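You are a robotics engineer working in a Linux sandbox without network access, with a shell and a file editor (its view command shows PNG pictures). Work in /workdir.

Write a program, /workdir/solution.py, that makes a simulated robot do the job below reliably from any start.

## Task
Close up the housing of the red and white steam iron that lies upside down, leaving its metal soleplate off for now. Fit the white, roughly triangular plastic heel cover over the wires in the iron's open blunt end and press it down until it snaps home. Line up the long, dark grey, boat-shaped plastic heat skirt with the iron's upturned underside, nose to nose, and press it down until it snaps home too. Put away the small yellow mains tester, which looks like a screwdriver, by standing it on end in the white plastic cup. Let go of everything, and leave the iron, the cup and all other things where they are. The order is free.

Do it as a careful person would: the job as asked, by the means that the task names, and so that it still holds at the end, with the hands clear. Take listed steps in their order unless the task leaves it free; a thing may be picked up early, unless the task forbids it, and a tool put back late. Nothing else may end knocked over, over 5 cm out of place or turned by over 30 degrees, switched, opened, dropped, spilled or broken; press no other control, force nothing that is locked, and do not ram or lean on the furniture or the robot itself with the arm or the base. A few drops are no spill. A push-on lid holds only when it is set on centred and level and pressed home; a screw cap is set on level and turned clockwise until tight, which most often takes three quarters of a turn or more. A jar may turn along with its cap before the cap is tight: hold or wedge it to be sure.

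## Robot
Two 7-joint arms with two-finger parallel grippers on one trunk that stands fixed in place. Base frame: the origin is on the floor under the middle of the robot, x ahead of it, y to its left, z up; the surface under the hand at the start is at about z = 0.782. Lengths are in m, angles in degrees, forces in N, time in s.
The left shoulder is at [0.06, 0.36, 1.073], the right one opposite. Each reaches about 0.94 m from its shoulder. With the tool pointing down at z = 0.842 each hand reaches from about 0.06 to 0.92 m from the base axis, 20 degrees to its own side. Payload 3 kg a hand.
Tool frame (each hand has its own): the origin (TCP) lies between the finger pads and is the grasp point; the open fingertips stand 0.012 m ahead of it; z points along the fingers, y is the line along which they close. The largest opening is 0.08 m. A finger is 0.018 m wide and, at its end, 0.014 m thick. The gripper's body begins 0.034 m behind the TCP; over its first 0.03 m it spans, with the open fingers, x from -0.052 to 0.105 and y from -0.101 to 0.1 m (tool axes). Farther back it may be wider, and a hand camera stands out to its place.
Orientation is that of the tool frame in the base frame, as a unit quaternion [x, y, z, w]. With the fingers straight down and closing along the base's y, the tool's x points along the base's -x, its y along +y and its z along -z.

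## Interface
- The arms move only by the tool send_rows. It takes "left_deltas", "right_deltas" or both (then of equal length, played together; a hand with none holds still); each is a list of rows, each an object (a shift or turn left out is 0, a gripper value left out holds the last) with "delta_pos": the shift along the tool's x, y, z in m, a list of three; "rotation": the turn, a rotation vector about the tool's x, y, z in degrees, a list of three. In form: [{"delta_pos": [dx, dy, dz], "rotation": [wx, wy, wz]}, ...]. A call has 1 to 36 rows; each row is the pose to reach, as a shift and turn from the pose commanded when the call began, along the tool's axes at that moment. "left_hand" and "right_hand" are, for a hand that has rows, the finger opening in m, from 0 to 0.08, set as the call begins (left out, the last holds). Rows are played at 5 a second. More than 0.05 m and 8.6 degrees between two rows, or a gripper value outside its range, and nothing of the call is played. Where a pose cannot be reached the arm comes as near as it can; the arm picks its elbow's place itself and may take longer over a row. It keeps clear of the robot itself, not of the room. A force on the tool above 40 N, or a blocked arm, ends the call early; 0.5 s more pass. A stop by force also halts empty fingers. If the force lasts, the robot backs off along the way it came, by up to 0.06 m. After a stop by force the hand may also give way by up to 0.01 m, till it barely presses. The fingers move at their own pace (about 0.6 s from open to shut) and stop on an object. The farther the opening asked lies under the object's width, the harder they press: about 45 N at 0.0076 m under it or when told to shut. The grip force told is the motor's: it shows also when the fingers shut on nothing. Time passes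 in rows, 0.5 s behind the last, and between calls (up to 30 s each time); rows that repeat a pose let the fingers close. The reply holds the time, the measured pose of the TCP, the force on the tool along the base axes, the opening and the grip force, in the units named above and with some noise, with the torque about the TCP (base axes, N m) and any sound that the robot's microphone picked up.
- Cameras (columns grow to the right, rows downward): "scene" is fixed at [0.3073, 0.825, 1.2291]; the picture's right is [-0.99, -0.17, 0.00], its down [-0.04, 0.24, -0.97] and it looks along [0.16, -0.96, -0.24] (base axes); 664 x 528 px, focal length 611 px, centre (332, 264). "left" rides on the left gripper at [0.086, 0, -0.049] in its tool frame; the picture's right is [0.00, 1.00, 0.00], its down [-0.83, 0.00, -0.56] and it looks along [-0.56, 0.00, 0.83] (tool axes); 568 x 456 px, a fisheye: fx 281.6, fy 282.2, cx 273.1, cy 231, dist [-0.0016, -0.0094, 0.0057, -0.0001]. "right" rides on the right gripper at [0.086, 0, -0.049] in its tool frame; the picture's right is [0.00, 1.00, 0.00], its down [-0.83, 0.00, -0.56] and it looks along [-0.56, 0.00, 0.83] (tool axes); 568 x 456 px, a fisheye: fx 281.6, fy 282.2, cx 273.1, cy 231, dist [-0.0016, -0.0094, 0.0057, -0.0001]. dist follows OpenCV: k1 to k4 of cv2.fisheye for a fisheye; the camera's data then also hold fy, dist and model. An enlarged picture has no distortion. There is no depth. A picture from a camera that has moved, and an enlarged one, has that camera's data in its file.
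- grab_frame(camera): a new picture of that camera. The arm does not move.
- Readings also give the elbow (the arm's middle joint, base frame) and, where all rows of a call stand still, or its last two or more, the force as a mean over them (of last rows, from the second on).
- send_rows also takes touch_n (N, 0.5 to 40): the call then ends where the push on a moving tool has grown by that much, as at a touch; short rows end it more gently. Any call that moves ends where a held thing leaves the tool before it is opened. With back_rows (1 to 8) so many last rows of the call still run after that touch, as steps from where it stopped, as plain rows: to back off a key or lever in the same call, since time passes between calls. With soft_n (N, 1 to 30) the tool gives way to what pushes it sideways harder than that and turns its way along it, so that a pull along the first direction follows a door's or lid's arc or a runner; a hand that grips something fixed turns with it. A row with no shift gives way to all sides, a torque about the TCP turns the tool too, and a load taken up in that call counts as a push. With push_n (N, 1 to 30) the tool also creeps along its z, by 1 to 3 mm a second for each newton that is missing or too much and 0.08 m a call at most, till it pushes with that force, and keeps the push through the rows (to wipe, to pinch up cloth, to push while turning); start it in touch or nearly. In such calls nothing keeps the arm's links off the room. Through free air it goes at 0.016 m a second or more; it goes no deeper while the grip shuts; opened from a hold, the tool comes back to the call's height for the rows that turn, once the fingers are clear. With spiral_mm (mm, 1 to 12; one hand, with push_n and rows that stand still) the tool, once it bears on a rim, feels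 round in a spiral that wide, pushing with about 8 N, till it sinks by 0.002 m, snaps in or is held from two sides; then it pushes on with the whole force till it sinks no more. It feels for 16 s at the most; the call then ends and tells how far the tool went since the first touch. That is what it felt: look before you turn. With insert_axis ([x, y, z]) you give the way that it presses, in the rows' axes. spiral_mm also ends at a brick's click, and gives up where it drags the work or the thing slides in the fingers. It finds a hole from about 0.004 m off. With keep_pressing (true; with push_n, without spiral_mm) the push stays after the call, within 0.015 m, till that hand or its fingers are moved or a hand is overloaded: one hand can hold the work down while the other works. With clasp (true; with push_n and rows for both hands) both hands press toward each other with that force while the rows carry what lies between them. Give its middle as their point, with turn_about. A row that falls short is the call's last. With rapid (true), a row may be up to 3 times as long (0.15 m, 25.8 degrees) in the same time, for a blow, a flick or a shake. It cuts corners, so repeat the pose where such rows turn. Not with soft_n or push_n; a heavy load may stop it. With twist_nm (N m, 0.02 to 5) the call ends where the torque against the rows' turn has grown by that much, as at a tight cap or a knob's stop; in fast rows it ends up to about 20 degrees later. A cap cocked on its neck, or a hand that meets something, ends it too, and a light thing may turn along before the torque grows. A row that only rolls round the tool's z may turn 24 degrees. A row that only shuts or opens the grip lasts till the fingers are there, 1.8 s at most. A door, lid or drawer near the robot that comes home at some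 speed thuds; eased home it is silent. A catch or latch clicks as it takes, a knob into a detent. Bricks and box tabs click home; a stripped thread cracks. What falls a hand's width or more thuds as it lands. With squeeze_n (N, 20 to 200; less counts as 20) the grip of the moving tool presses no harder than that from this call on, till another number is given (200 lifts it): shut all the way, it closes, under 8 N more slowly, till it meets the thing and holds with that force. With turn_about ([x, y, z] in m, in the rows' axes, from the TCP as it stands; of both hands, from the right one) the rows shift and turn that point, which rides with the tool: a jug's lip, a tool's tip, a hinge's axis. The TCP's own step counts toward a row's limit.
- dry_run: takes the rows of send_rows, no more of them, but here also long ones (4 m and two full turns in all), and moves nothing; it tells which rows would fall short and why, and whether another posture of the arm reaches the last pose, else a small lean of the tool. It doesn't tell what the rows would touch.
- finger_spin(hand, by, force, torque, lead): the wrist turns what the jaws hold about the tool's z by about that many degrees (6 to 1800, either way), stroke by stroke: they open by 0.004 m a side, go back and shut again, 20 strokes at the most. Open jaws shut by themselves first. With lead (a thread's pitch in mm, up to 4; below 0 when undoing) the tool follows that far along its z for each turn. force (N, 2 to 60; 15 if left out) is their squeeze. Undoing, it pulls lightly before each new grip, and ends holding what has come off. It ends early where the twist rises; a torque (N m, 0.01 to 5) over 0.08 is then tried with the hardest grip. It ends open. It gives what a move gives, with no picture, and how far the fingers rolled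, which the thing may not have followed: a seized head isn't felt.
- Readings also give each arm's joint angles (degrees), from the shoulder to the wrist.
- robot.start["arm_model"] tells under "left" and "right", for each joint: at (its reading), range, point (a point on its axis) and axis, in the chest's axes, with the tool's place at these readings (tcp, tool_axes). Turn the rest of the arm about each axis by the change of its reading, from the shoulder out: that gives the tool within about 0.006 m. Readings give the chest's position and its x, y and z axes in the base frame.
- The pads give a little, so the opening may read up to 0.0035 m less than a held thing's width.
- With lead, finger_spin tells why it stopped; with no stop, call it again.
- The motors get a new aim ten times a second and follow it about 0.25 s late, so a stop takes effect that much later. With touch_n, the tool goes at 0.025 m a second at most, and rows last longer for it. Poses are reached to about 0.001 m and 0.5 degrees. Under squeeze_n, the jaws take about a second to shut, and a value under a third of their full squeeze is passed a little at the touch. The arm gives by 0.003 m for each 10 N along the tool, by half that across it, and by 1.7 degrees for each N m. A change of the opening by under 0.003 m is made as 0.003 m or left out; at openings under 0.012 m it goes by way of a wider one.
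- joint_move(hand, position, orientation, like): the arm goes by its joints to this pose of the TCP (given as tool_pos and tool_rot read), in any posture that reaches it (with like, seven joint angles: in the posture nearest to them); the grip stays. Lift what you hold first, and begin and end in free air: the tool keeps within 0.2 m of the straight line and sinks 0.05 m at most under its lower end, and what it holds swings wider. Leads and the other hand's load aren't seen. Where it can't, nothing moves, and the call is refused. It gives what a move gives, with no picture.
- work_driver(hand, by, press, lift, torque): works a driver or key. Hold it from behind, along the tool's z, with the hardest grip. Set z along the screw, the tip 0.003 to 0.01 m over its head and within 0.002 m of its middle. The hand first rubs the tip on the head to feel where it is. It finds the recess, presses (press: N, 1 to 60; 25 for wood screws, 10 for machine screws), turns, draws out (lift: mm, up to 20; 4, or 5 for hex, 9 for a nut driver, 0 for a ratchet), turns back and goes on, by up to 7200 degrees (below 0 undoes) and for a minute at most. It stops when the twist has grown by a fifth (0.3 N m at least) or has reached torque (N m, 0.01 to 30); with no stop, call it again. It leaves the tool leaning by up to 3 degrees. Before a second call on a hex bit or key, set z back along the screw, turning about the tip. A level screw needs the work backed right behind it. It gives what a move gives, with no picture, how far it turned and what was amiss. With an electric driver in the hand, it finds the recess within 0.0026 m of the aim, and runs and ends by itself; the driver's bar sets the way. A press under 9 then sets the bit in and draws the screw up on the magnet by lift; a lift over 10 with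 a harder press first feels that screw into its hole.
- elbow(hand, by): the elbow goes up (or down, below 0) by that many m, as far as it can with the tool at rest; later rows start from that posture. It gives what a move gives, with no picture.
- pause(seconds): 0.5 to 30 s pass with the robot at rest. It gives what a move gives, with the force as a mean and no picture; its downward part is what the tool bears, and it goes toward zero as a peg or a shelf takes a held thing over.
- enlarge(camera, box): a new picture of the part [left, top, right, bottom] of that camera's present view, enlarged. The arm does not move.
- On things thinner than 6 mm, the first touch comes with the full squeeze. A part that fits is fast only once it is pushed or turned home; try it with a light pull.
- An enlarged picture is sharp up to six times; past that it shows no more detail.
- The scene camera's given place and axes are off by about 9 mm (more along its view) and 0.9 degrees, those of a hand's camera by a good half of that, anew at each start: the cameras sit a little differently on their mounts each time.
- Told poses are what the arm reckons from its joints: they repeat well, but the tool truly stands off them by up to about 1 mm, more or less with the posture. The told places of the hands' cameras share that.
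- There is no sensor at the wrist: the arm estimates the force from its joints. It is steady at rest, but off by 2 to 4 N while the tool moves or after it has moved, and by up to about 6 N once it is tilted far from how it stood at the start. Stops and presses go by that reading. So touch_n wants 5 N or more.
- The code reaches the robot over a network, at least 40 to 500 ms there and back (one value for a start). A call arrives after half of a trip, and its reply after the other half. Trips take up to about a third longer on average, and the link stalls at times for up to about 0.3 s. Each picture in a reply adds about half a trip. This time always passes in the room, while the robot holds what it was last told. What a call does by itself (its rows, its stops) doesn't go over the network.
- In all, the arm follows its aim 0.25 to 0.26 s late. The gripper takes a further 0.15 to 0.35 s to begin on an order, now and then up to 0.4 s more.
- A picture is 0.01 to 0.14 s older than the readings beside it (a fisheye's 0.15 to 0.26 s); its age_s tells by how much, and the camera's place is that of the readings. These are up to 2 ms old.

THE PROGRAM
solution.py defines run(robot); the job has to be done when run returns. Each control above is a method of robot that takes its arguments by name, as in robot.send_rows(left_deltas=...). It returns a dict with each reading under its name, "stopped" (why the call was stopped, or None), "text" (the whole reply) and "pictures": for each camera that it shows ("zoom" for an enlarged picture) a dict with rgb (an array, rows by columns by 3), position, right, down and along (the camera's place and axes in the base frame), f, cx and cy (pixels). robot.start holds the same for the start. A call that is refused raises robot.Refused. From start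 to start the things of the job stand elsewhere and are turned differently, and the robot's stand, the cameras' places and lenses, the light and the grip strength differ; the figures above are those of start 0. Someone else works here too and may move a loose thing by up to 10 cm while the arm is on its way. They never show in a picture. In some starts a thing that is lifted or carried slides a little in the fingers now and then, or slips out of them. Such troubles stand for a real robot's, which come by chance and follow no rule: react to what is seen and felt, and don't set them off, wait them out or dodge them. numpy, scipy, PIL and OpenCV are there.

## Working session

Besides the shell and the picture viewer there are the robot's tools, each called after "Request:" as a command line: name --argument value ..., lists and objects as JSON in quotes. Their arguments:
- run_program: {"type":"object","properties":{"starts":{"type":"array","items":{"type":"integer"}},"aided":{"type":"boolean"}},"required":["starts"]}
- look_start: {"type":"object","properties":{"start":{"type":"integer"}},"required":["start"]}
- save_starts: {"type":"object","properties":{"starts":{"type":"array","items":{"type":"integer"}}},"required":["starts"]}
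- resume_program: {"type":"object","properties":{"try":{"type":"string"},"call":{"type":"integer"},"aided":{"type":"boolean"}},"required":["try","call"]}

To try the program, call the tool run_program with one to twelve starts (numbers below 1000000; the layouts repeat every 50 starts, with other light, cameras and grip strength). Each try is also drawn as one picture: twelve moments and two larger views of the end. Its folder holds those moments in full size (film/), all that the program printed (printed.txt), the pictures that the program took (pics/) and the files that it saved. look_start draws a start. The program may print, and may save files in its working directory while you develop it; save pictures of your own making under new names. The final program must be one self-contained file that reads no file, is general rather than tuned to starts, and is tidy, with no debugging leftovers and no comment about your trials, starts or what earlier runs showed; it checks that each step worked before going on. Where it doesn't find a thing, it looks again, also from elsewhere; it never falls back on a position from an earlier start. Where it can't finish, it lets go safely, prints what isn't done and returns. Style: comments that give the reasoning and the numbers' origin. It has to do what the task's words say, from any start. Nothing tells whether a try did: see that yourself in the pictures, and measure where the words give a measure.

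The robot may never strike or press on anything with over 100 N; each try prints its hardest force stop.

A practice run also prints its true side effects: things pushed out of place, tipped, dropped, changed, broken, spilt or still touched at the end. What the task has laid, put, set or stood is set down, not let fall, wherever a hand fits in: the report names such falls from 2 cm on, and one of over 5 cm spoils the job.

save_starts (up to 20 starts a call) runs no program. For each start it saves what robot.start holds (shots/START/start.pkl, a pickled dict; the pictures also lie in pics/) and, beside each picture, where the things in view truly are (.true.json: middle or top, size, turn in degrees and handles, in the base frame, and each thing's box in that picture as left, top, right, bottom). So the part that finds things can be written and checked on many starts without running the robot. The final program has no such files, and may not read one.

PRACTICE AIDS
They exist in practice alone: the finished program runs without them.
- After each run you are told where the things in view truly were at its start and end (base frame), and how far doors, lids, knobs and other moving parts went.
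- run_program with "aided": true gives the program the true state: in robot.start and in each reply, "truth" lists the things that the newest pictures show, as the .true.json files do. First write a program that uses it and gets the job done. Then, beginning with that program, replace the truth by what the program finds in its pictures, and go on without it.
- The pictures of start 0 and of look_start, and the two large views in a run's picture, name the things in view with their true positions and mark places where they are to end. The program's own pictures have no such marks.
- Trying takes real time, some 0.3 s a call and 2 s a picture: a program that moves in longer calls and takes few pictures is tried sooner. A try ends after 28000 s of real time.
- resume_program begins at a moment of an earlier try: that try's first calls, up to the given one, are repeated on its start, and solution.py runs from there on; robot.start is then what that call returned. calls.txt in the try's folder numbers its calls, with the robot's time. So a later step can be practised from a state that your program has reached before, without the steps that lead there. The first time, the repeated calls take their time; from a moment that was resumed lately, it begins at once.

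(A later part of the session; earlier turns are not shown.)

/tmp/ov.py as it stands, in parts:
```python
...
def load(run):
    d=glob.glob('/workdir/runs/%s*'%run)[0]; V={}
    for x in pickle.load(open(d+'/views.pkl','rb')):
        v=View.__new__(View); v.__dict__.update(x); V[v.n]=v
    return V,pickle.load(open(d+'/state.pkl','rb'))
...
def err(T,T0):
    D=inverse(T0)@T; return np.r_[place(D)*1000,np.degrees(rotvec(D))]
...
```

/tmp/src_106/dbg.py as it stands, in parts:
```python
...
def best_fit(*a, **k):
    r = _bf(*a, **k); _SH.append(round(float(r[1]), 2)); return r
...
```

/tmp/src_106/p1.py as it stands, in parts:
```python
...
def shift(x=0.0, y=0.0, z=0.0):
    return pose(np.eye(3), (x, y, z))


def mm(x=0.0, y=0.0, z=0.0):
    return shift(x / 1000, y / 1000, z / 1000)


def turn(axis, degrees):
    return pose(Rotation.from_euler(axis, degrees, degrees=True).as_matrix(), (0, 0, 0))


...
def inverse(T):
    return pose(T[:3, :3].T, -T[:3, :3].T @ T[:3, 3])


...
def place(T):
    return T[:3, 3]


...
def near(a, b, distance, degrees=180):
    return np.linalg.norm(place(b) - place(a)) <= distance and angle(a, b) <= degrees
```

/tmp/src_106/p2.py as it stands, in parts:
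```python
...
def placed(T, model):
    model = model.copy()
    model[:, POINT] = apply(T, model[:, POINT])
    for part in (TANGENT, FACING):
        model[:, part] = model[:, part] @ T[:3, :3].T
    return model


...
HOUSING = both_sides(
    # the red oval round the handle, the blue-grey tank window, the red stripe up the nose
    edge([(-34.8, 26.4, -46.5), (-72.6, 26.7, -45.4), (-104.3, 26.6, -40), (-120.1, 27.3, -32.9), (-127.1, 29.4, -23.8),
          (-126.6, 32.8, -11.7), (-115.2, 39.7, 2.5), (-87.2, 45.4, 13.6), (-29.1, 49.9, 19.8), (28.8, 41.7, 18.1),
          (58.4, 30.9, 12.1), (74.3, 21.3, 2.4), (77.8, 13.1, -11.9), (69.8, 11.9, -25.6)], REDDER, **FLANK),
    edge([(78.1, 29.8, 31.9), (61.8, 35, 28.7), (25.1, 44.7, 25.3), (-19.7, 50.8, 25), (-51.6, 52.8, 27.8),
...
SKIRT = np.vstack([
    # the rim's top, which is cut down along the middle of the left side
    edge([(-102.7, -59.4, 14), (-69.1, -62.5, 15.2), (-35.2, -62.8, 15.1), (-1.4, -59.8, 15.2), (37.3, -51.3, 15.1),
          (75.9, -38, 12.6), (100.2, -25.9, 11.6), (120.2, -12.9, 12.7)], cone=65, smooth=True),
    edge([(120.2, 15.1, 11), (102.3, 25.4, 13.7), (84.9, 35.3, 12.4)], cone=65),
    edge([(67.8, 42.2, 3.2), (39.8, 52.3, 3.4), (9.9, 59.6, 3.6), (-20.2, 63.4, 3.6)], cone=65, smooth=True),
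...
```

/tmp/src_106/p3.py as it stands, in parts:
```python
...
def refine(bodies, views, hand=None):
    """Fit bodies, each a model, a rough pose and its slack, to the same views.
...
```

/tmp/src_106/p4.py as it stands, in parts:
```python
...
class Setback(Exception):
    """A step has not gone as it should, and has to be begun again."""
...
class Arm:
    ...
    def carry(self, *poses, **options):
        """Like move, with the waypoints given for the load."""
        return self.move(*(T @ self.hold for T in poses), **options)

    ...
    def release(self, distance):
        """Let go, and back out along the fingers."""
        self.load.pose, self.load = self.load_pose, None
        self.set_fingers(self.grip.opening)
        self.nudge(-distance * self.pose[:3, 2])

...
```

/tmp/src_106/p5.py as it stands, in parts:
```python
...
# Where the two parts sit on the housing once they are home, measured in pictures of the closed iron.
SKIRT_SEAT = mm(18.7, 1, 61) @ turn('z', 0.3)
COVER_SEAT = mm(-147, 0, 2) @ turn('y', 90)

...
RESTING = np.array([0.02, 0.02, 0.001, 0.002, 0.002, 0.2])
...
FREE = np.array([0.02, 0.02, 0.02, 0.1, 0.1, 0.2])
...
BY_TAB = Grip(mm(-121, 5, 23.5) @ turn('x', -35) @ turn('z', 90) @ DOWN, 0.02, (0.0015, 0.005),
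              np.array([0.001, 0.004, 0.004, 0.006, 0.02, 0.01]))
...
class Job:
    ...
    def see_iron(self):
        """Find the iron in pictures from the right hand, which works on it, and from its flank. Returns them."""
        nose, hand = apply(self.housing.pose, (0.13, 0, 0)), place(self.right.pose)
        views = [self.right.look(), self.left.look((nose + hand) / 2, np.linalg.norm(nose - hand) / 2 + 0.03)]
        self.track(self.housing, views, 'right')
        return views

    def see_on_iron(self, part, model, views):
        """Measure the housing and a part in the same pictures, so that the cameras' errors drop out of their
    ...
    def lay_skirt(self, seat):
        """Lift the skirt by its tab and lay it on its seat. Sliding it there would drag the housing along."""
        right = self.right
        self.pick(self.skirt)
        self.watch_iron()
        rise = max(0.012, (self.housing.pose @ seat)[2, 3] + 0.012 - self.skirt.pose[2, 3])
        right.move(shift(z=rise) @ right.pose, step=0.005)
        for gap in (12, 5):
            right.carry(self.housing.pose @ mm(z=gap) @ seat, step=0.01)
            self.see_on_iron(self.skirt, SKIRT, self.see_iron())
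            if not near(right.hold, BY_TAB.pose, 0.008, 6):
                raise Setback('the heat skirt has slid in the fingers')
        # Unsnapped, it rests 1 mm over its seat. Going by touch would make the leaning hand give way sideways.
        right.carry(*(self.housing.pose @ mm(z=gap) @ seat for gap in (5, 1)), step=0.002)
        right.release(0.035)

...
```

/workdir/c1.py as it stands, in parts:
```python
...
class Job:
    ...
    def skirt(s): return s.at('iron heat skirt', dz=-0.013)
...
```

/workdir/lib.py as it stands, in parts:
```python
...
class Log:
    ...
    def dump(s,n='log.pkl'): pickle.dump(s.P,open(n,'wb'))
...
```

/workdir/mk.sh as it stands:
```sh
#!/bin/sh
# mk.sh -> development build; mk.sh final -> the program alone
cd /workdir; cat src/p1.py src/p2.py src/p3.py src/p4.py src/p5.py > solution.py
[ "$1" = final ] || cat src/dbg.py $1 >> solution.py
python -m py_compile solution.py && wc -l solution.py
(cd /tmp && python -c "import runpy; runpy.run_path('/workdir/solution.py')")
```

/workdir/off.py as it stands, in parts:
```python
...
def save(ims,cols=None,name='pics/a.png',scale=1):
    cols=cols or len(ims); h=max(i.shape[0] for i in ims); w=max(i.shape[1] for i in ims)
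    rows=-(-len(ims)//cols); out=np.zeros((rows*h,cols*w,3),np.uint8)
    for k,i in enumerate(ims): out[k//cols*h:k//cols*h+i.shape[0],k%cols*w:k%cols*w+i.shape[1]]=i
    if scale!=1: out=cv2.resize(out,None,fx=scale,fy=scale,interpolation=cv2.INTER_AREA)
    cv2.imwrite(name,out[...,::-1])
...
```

View /tmp/a.png

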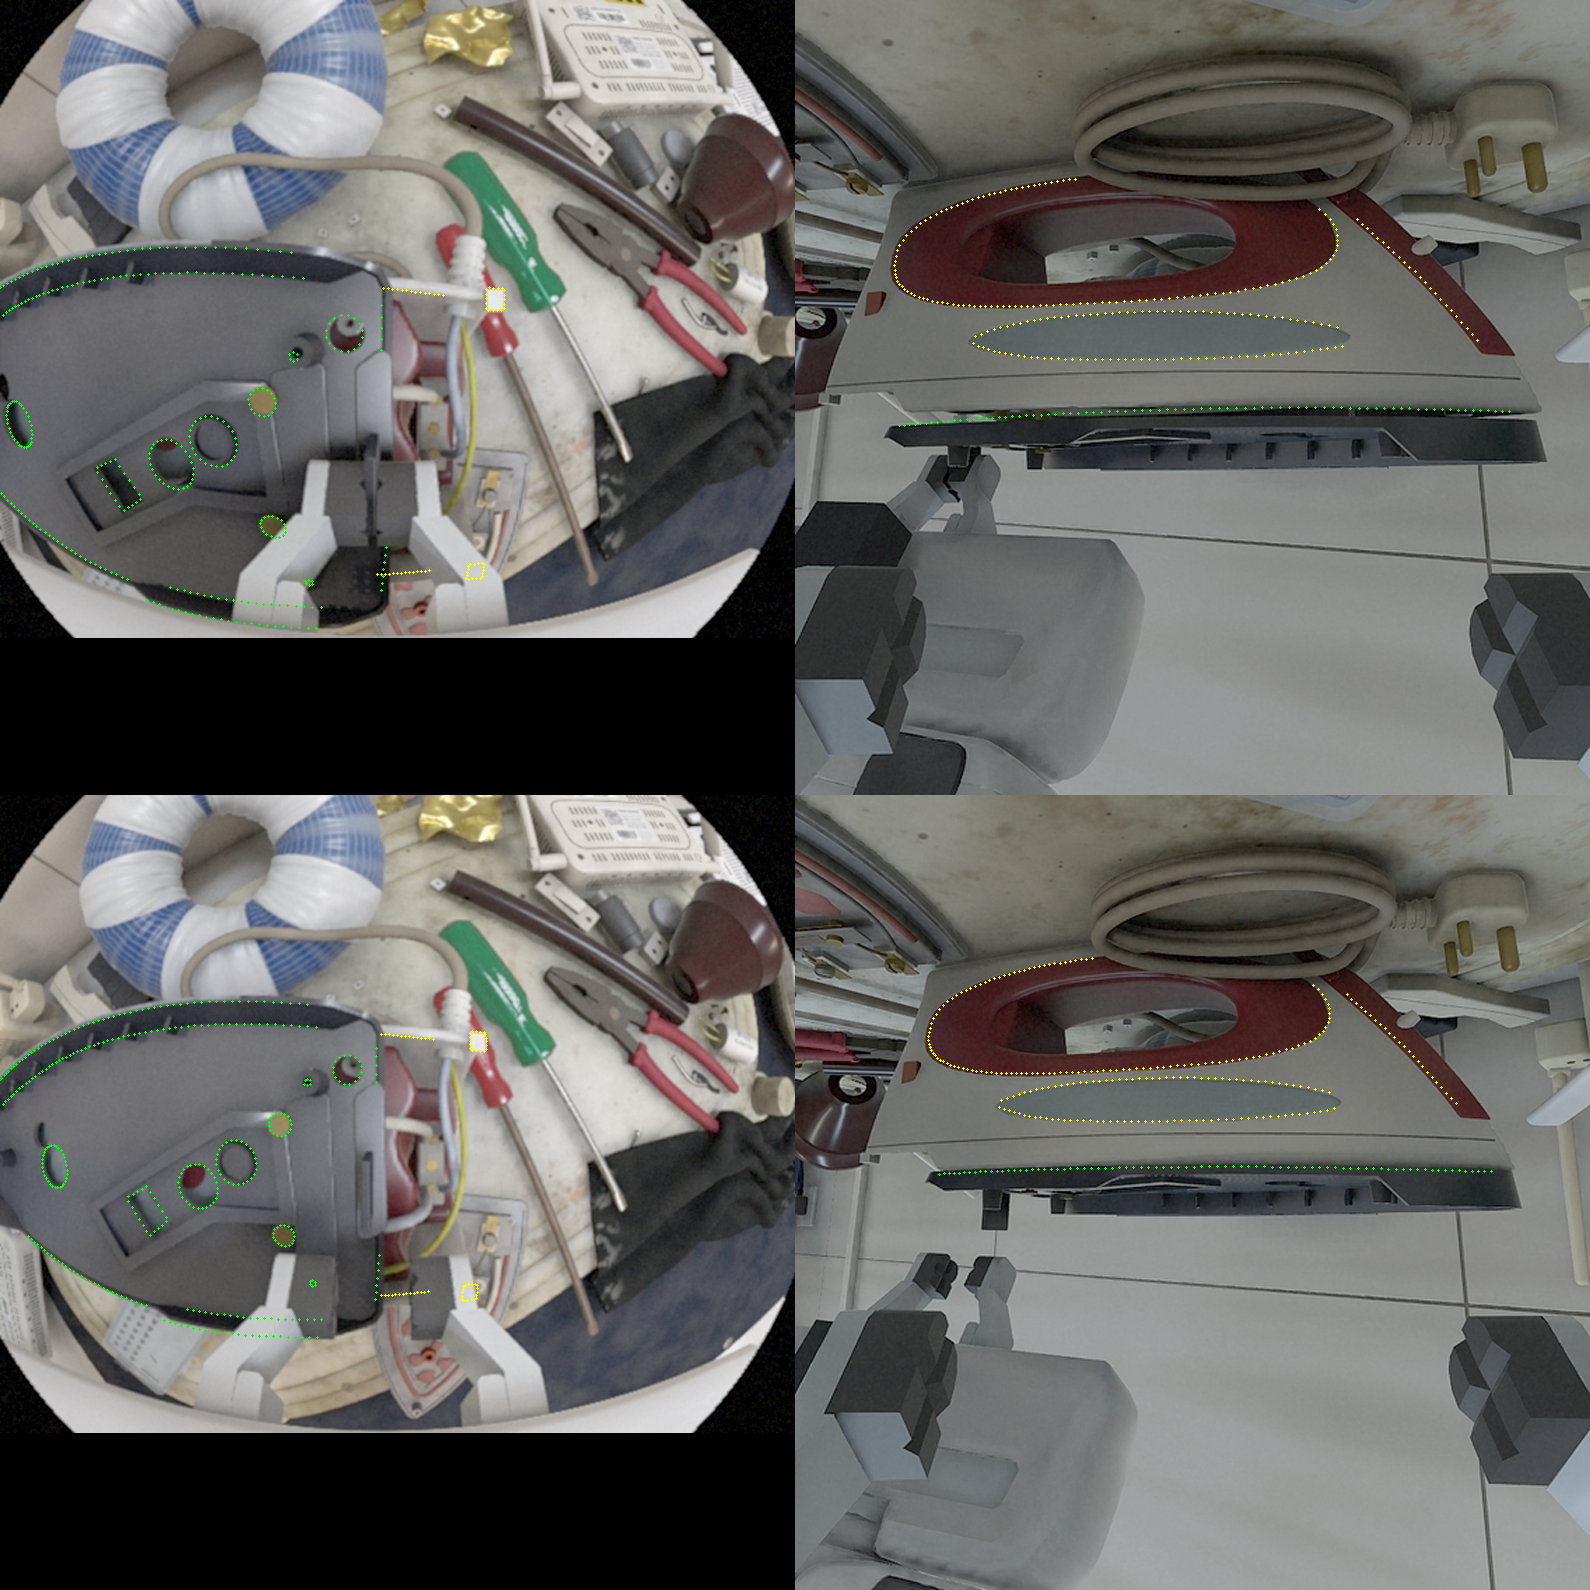

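```bash
cd /workdir; cat > /tmp/sk.py <<'E'
exec(open('/tmp/ov.py').read().split("if __name__")[0])
import re
out=[]
for d in sorted(glob.glob('runs/08[678]_*')+glob.glob('runs/107_*')):
    run=d[5:]; ns=[int(l.split()[0]) for l in open(d+'/trace.txt') if 'see_on_iron' in l]
    V,S=load(run)
    for i in range(0,len(ns)-2,3):
        a,b,c=ns[i:i+3]
        if b-a!=3: break
        rec=dict(run=run,views=[[V[n-1],V[n]] for n in (a,b,c)],st=[S[n+1] for n in (a,b,c)],before=[S[n] for n in (a,b,c)],n=(a,b,c))
        J={int(l.split()[0]):l for l in open(d+'/joints.txt')}
        rec['laid']=np.array(re.findall(r'\[(.*?)\]',J[b+1])[1].split(),float)
        rec['force']=np.array(re.findall(r'\[(.*?)\]',J[b+1])[2].split(','),float)
        out.append(rec)
pickle.dump([{**r,'views':[[v.__dict__ for v in p] for p in r['views']]} for r in out],open('/tmp/skirt.pkl','wb'))
H=[[],[]];T=[];D=[];L=[]
for r in out:
    for k in (0,1): H[k].append(err(inverse(r['st'][k]['arms'][1][1]),inverse(BY_TAB.pose)))
    s=r['st'][0]; goal=s['things']['housing']['pose']@mm(z=5)@SKIRT_SEAT@s['arms'][1][1]
    T.append((place(r['views'][1][0].tool)-place(goal))@s['things']['housing']['pose'][:3,:3]*1000)
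    s=r['st'][1]; goal=s['things']['housing']['pose']@mm(z=1)@SKIRT_SEAT@s['arms'][1][1]
    L.append(np.r_[(r['laid']-1000*place(goal))@s['things']['housing']['pose'][:3,:3],r['force'][2]])
    D.append(np.r_[err(r['st'][1]['things']['housing']['pose'],r['st'][0]['things']['housing']['pose']),err(r['st'][2]['things']['housing']['pose'],r['st'][1]['things']['housing']['pose'])])
P=lambda n,A:print(n,len(A),'\n',np.percentile(A,[0,10,50,90,100],axis=0))
P('hold12',H[0]);P('hold5',H[1]);P('diff',np.array(H[1])-H[0]);P('tracking at 5',T);P('tracking laid',L);P('housing diff',D)
E
python /tmp/sk.py
```

```text
hold12 49 
 [[-1.1 -0.9 -9.6 -0.4  0.1 -0.7]
 [-1.  -0.5 -3.  -0.2  0.3 -0.2]
 [-0.6  0.1 -0.8  0.1  0.5 -0.1]
 [-0.3  0.8  0.3  0.5  0.6  0. ]
 [-0.1  1.   0.7  2.7  1.2  0.3]]
hold5 49 
 [[ -1.3  -1.1 -10.5  -2.9  -0.1  -0.6]
 [ -1.1  -0.6  -5.2  -0.9   0.4  -0.4]
 [ -0.6  -0.   -1.4   0.1   0.7  -0.2]
 [ -0.2   0.6  -0.5   0.5   1.6   0. ]
 [ -0.2   2.5   0.4   2.7   2.    0.2]]
diff 49 
 [[-0.4 -1.  -4.8 -2.7 -0.6 -0.6]
 [-0.2 -0.5 -1.5 -1.1  0.  -0.3]
 [-0.  -0.1 -0.4 -0.   0.2 -0.1]
 [ 0.1  0.3  0.   0.2  1.1  0.1]
 [ 0.3  1.8  0.5  0.4  1.4  0.3]]
tracking at 5 49 
 [[-0.7 -0.7 -0.6]
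 [-0.4 -0.5 -0.4]
 [ 0.2  0.1 -0.1]
 [ 0.6  0.5  0.6]
 [ 0.9  0.9  0.8]]
tracking laid 49 
 [[-0.6 -0.7 -0.2 -2.2]
 [-0.4 -0.2  0.4 -0.7]
 [ 0.1  0.1  0.9  1.3]
 [ 0.4  0.6  1.7  3.9]
 [ 0.7  1.6  3.6  5.5]]
housing diff 49 
 [[-1.  -1.8 -2.9 -0.1 -0.  -0.5 -0.5 -1.7 -1.  -0.  -0.  -0.9]
 [-0.2 -0.7 -0.4 -0.   0.  -0.3 -0.2 -0.6  0.1 -0.  -0.  -0.4]
 [ 0.2 -0.4  0.1 -0.   0.1 -0.2  0.3  0.1  0.9 -0.   0.  -0.1]
 [ 0.5 -0.1  0.6  0.   0.1 -0.   0.7  0.6  1.4  0.   0.1  0. ]
 [ 0.7  0.2  0.7  0.1  0.1  0.3  1.5  1.   2.   0.   0.1  0.2]]
```

```bash
cd /workdir; cat > /tmp/sk2.py <<'E'
exec(open('/tmp/ov.py').read().split("if __name__")[0])
R=pickle.load(open('/tmp/skirt.pkl','rb'))
def rel(H,S): return err((inverse(H)@S)@inverse(SKIRT_SEAT)@shift(*place(SKIRT_SEAT)),shift(*place(SKIRT_SEAT)))
A=[]
for r in R:
    d='runs/'+r['run']; V,S=load(r['run'])
    n=[int(l.split()[0]) for l in open(d+'/trace.txt') if ' hold ' in l][0]
    H=S[n+1]['things']['housing']['pose']
    (h,s),sh=refine([(HOUSING,H,RESTING),(SKIRT,H@SKIRT_SEAT,FREE/4)],[V[n-1],V[n]],'right')
    t=r['st'][2]['things']; laid=rel(t['housing']['pose'],t['skirt']['pose'])
    st=r['st'][1]; goal=st['things']['housing']['pose']@mm(z=1)@SKIRT_SEAT@st['arms'][1][1]
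    goal[:3,3]=r['laid']/1000
    pred=rel(t['housing']['pose'],goal@inverse(r['st'][0]['arms'][1][1]))
    A.append(np.r_[rel(h,s),laid,pred])
A=np.array(A); np.save('/tmp/A.npy',A)
for k,n in enumerate(('snapped','laid','pred from hold12')): print(n,'\n',np.percentile(A[:,6*k:6*k+6],[0,10,50,90,100],axis=0))
for i in (0,1,5): print(i,'laid~pred',np.polyfit(A[:,12+i],A[:,6+i],1),np.corrcoef(A[:,12+i],A[:,6+i])[0,1].round(2),'laid~snapped',np.polyfit(A[:,i],A[:,6+i],1),np.corrcoef(A[:,i],A[:,6+i])[0,1].round(2))
for r,a in zip(R,A):
    if r['run'][-3:] in ('157','161'): print(r['run'],a.reshape(3,6).tolist().__repr__()[:0],a)
E
python /tmp/sk2.py
```

```text
snapped 
 [[-0.6 -1.6 -0.2 -0.6 -0.2 -0.5]
 [ 0.2 -0.5 -0.1 -0.4 -0.1 -0.1]
 [ 0.5  0.8  0.3  0.2 -0.   0.1]
 [ 0.8  1.4  0.6  0.4  0.1  0.7]
 [ 1.2  1.7  1.1  0.5  0.3  0.9]]
laid 
 [[-0.8 -0.9  0.4 -1.8 -0.3 -0.5]
 [-0.6  0.   0.5 -0.6 -0.3 -0. ]
 [-0.3  0.8  0.7 -0.1 -0.1  0.4]
 [ 0.3  1.4  1.8  0.1  0.1  0.7]
 [ 2.2  2.1  3.4  0.1  0.2  1.3]]
pred from hold12 
 [[-1.  -1.8  0.1 -0.4 -1.4 -0.3]
 [-0.8 -0.6  0.5 -0.2 -1.1 -0. ]
 [-0.4  0.1  1.8  0.  -0.2  0.3]
 [ 0.3  1.1  3.7  1.1 -0.   0.6]
 [ 0.9  2.1  6.7  2.7  0.5  1.2]]
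0 laid~pred [0.7 0. ] 0.64 laid~snapped [ 0.1 -0.2] 0.07
1 laid~pred [0.4 0.7] 0.47 laid~snapped [0.3 0.6] 0.35
5 laid~pred [0.7 0.2] 0.67 laid~snapped [0.7 0.2] 0.68
107_start157  [ 0.8 -0.3 -0.2  0.3 -0.1 -0.1  2.2 -0.5  1.9  0.1 -0.2 -0.5  0.9 -0.5  5.6  2.6 -1.  -0.1]
107_start157  [ 0.8 -0.3 -0.2  0.3 -0.1 -0.1  0.8 -0.2  3.4  0.1 -0.3 -0.2  0.4  0.1  6.   2.6 -1.3 -0. ]
107_start157  [ 0.8 -0.3 -0.2  0.3 -0.1 -0.1 -0.5  2.1  1.  -0.5 -0.2  0.4 -0.4  1.7  2.7  0.3 -1.1  0.2]
107_start161  [-0.6 -0.5  0.4 -0.5  0.1 -0.1  0.4 -0.9  0.6 -0.2 -0.3 -0.1  0.4 -0.8  0.5 -0.1 -0.1  0. ]
107_start161  [-0.6 -0.5  0.4 -0.5  0.1 -0.1 -0.1  1.5  1.8 -1.6  0.  -0.   0.3 -1.8  6.7  0.7 -0.   0.3]
```

```bash
cd /workdir; cat > /tmp/sk3.py <<'E'
exec(open('/tmp/ov.py').read().split("if __name__")[0])
R=pickle.load(open('/tmp/skirt.pkl','rb')); A=[]
NEW=mm(18.7,1.6,61)@turn('z',0.3)
for run in sorted({r['run'] for r in R}):
    d='runs/'+run; V,S=load(run)
    n=[int(l.split()[0]) for l in open(d+'/trace.txt') if ' hold ' in l][0]
    H=S[n+1]['things']['housing']['pose']
    f=[best_fit(np.vstack([HOUSING,placed(T,SKIRT)]),[H],RESTING,[V[n-1],V[n]],'right') for T in (SKIRT_SEAT,NEW)]
    A.append(np.r_[err(f[1][0]@shift(*place(COVER_SEAT)),f[0][0]@shift(*place(COVER_SEAT))),100*f[0][1],100*f[1][1]])
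np.set_printoptions(precision=2)
print(np.percentile(A,[0,10,50,90,100],axis=0))
E
python /tmp/sk3.py; for r in runs/08[678]_* runs/107_*; do awk '/ hold /{h=1} h&&/press_home/{printf "%s ", $4}' $r/trace.txt; done; echo
```

```text
[[-0.24 -1.18 -0.34 -0.   -0.05 -0.3  66.39 64.51]
 [-0.03 -0.66 -0.12  0.01 -0.01 -0.26 68.59 67.2 ]
 [ 0.14 -0.25 -0.03  0.01  0.02 -0.17 71.95 72.05]
 [ 0.28 -0.07  0.08  0.02  0.04  0.04 74.37 74.44]
 [ 0.5   0.01  0.26  0.02  0.05  0.33 78.06 76.4 ]]
True True True True True True True True True True True True True True True True True True True True True True True True True True True True True True True True True True True True True True True True True True True True True 
```

```bash
cd /workdir; python - <<'E'
p='src/p5.py'; s=open(p).read()
s=s.replace("SKIRT_SEAT = mm(18.7, 1, 61)","SKIRT_SEAT = mm(18.7, 1.6, 61)").replace("COVER_SEAT = mm(-147, 0, 2)","COVER_SEAT = mm(-147, 0.3, 2)")
old=s[s.index("        for gap in (12, 5):\n"):s.index("        right.release(0.035)")]
new='''        # It is measured and corrected twice at 12 mm. Any lower, its edge runs together with the housing's rim.
        for _ in range(2):
            right.carry(self.housing.pose @ mm(z=12) @ seat, step=0.01)
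            self.see_on_iron(self.skirt, SKIRT, self.see_iron())
            if not near(right.hold, BY_TAB.pose, 0.008, 6):
                raise Setback('the heat skirt has slid in the fingers')
        # Unsnapped, it rests 1 mm over its seat. Going by touch would make the leaning hand give way sideways.
        right.carry(*(self.housing.pose @ mm(z=gap) @ seat for gap in (10, 1)), step=0.002)
'''
s=s.replace(old,new)
open(p,'w').write(s)
E
./mk.sh
```

```text
1519 solution.py
```

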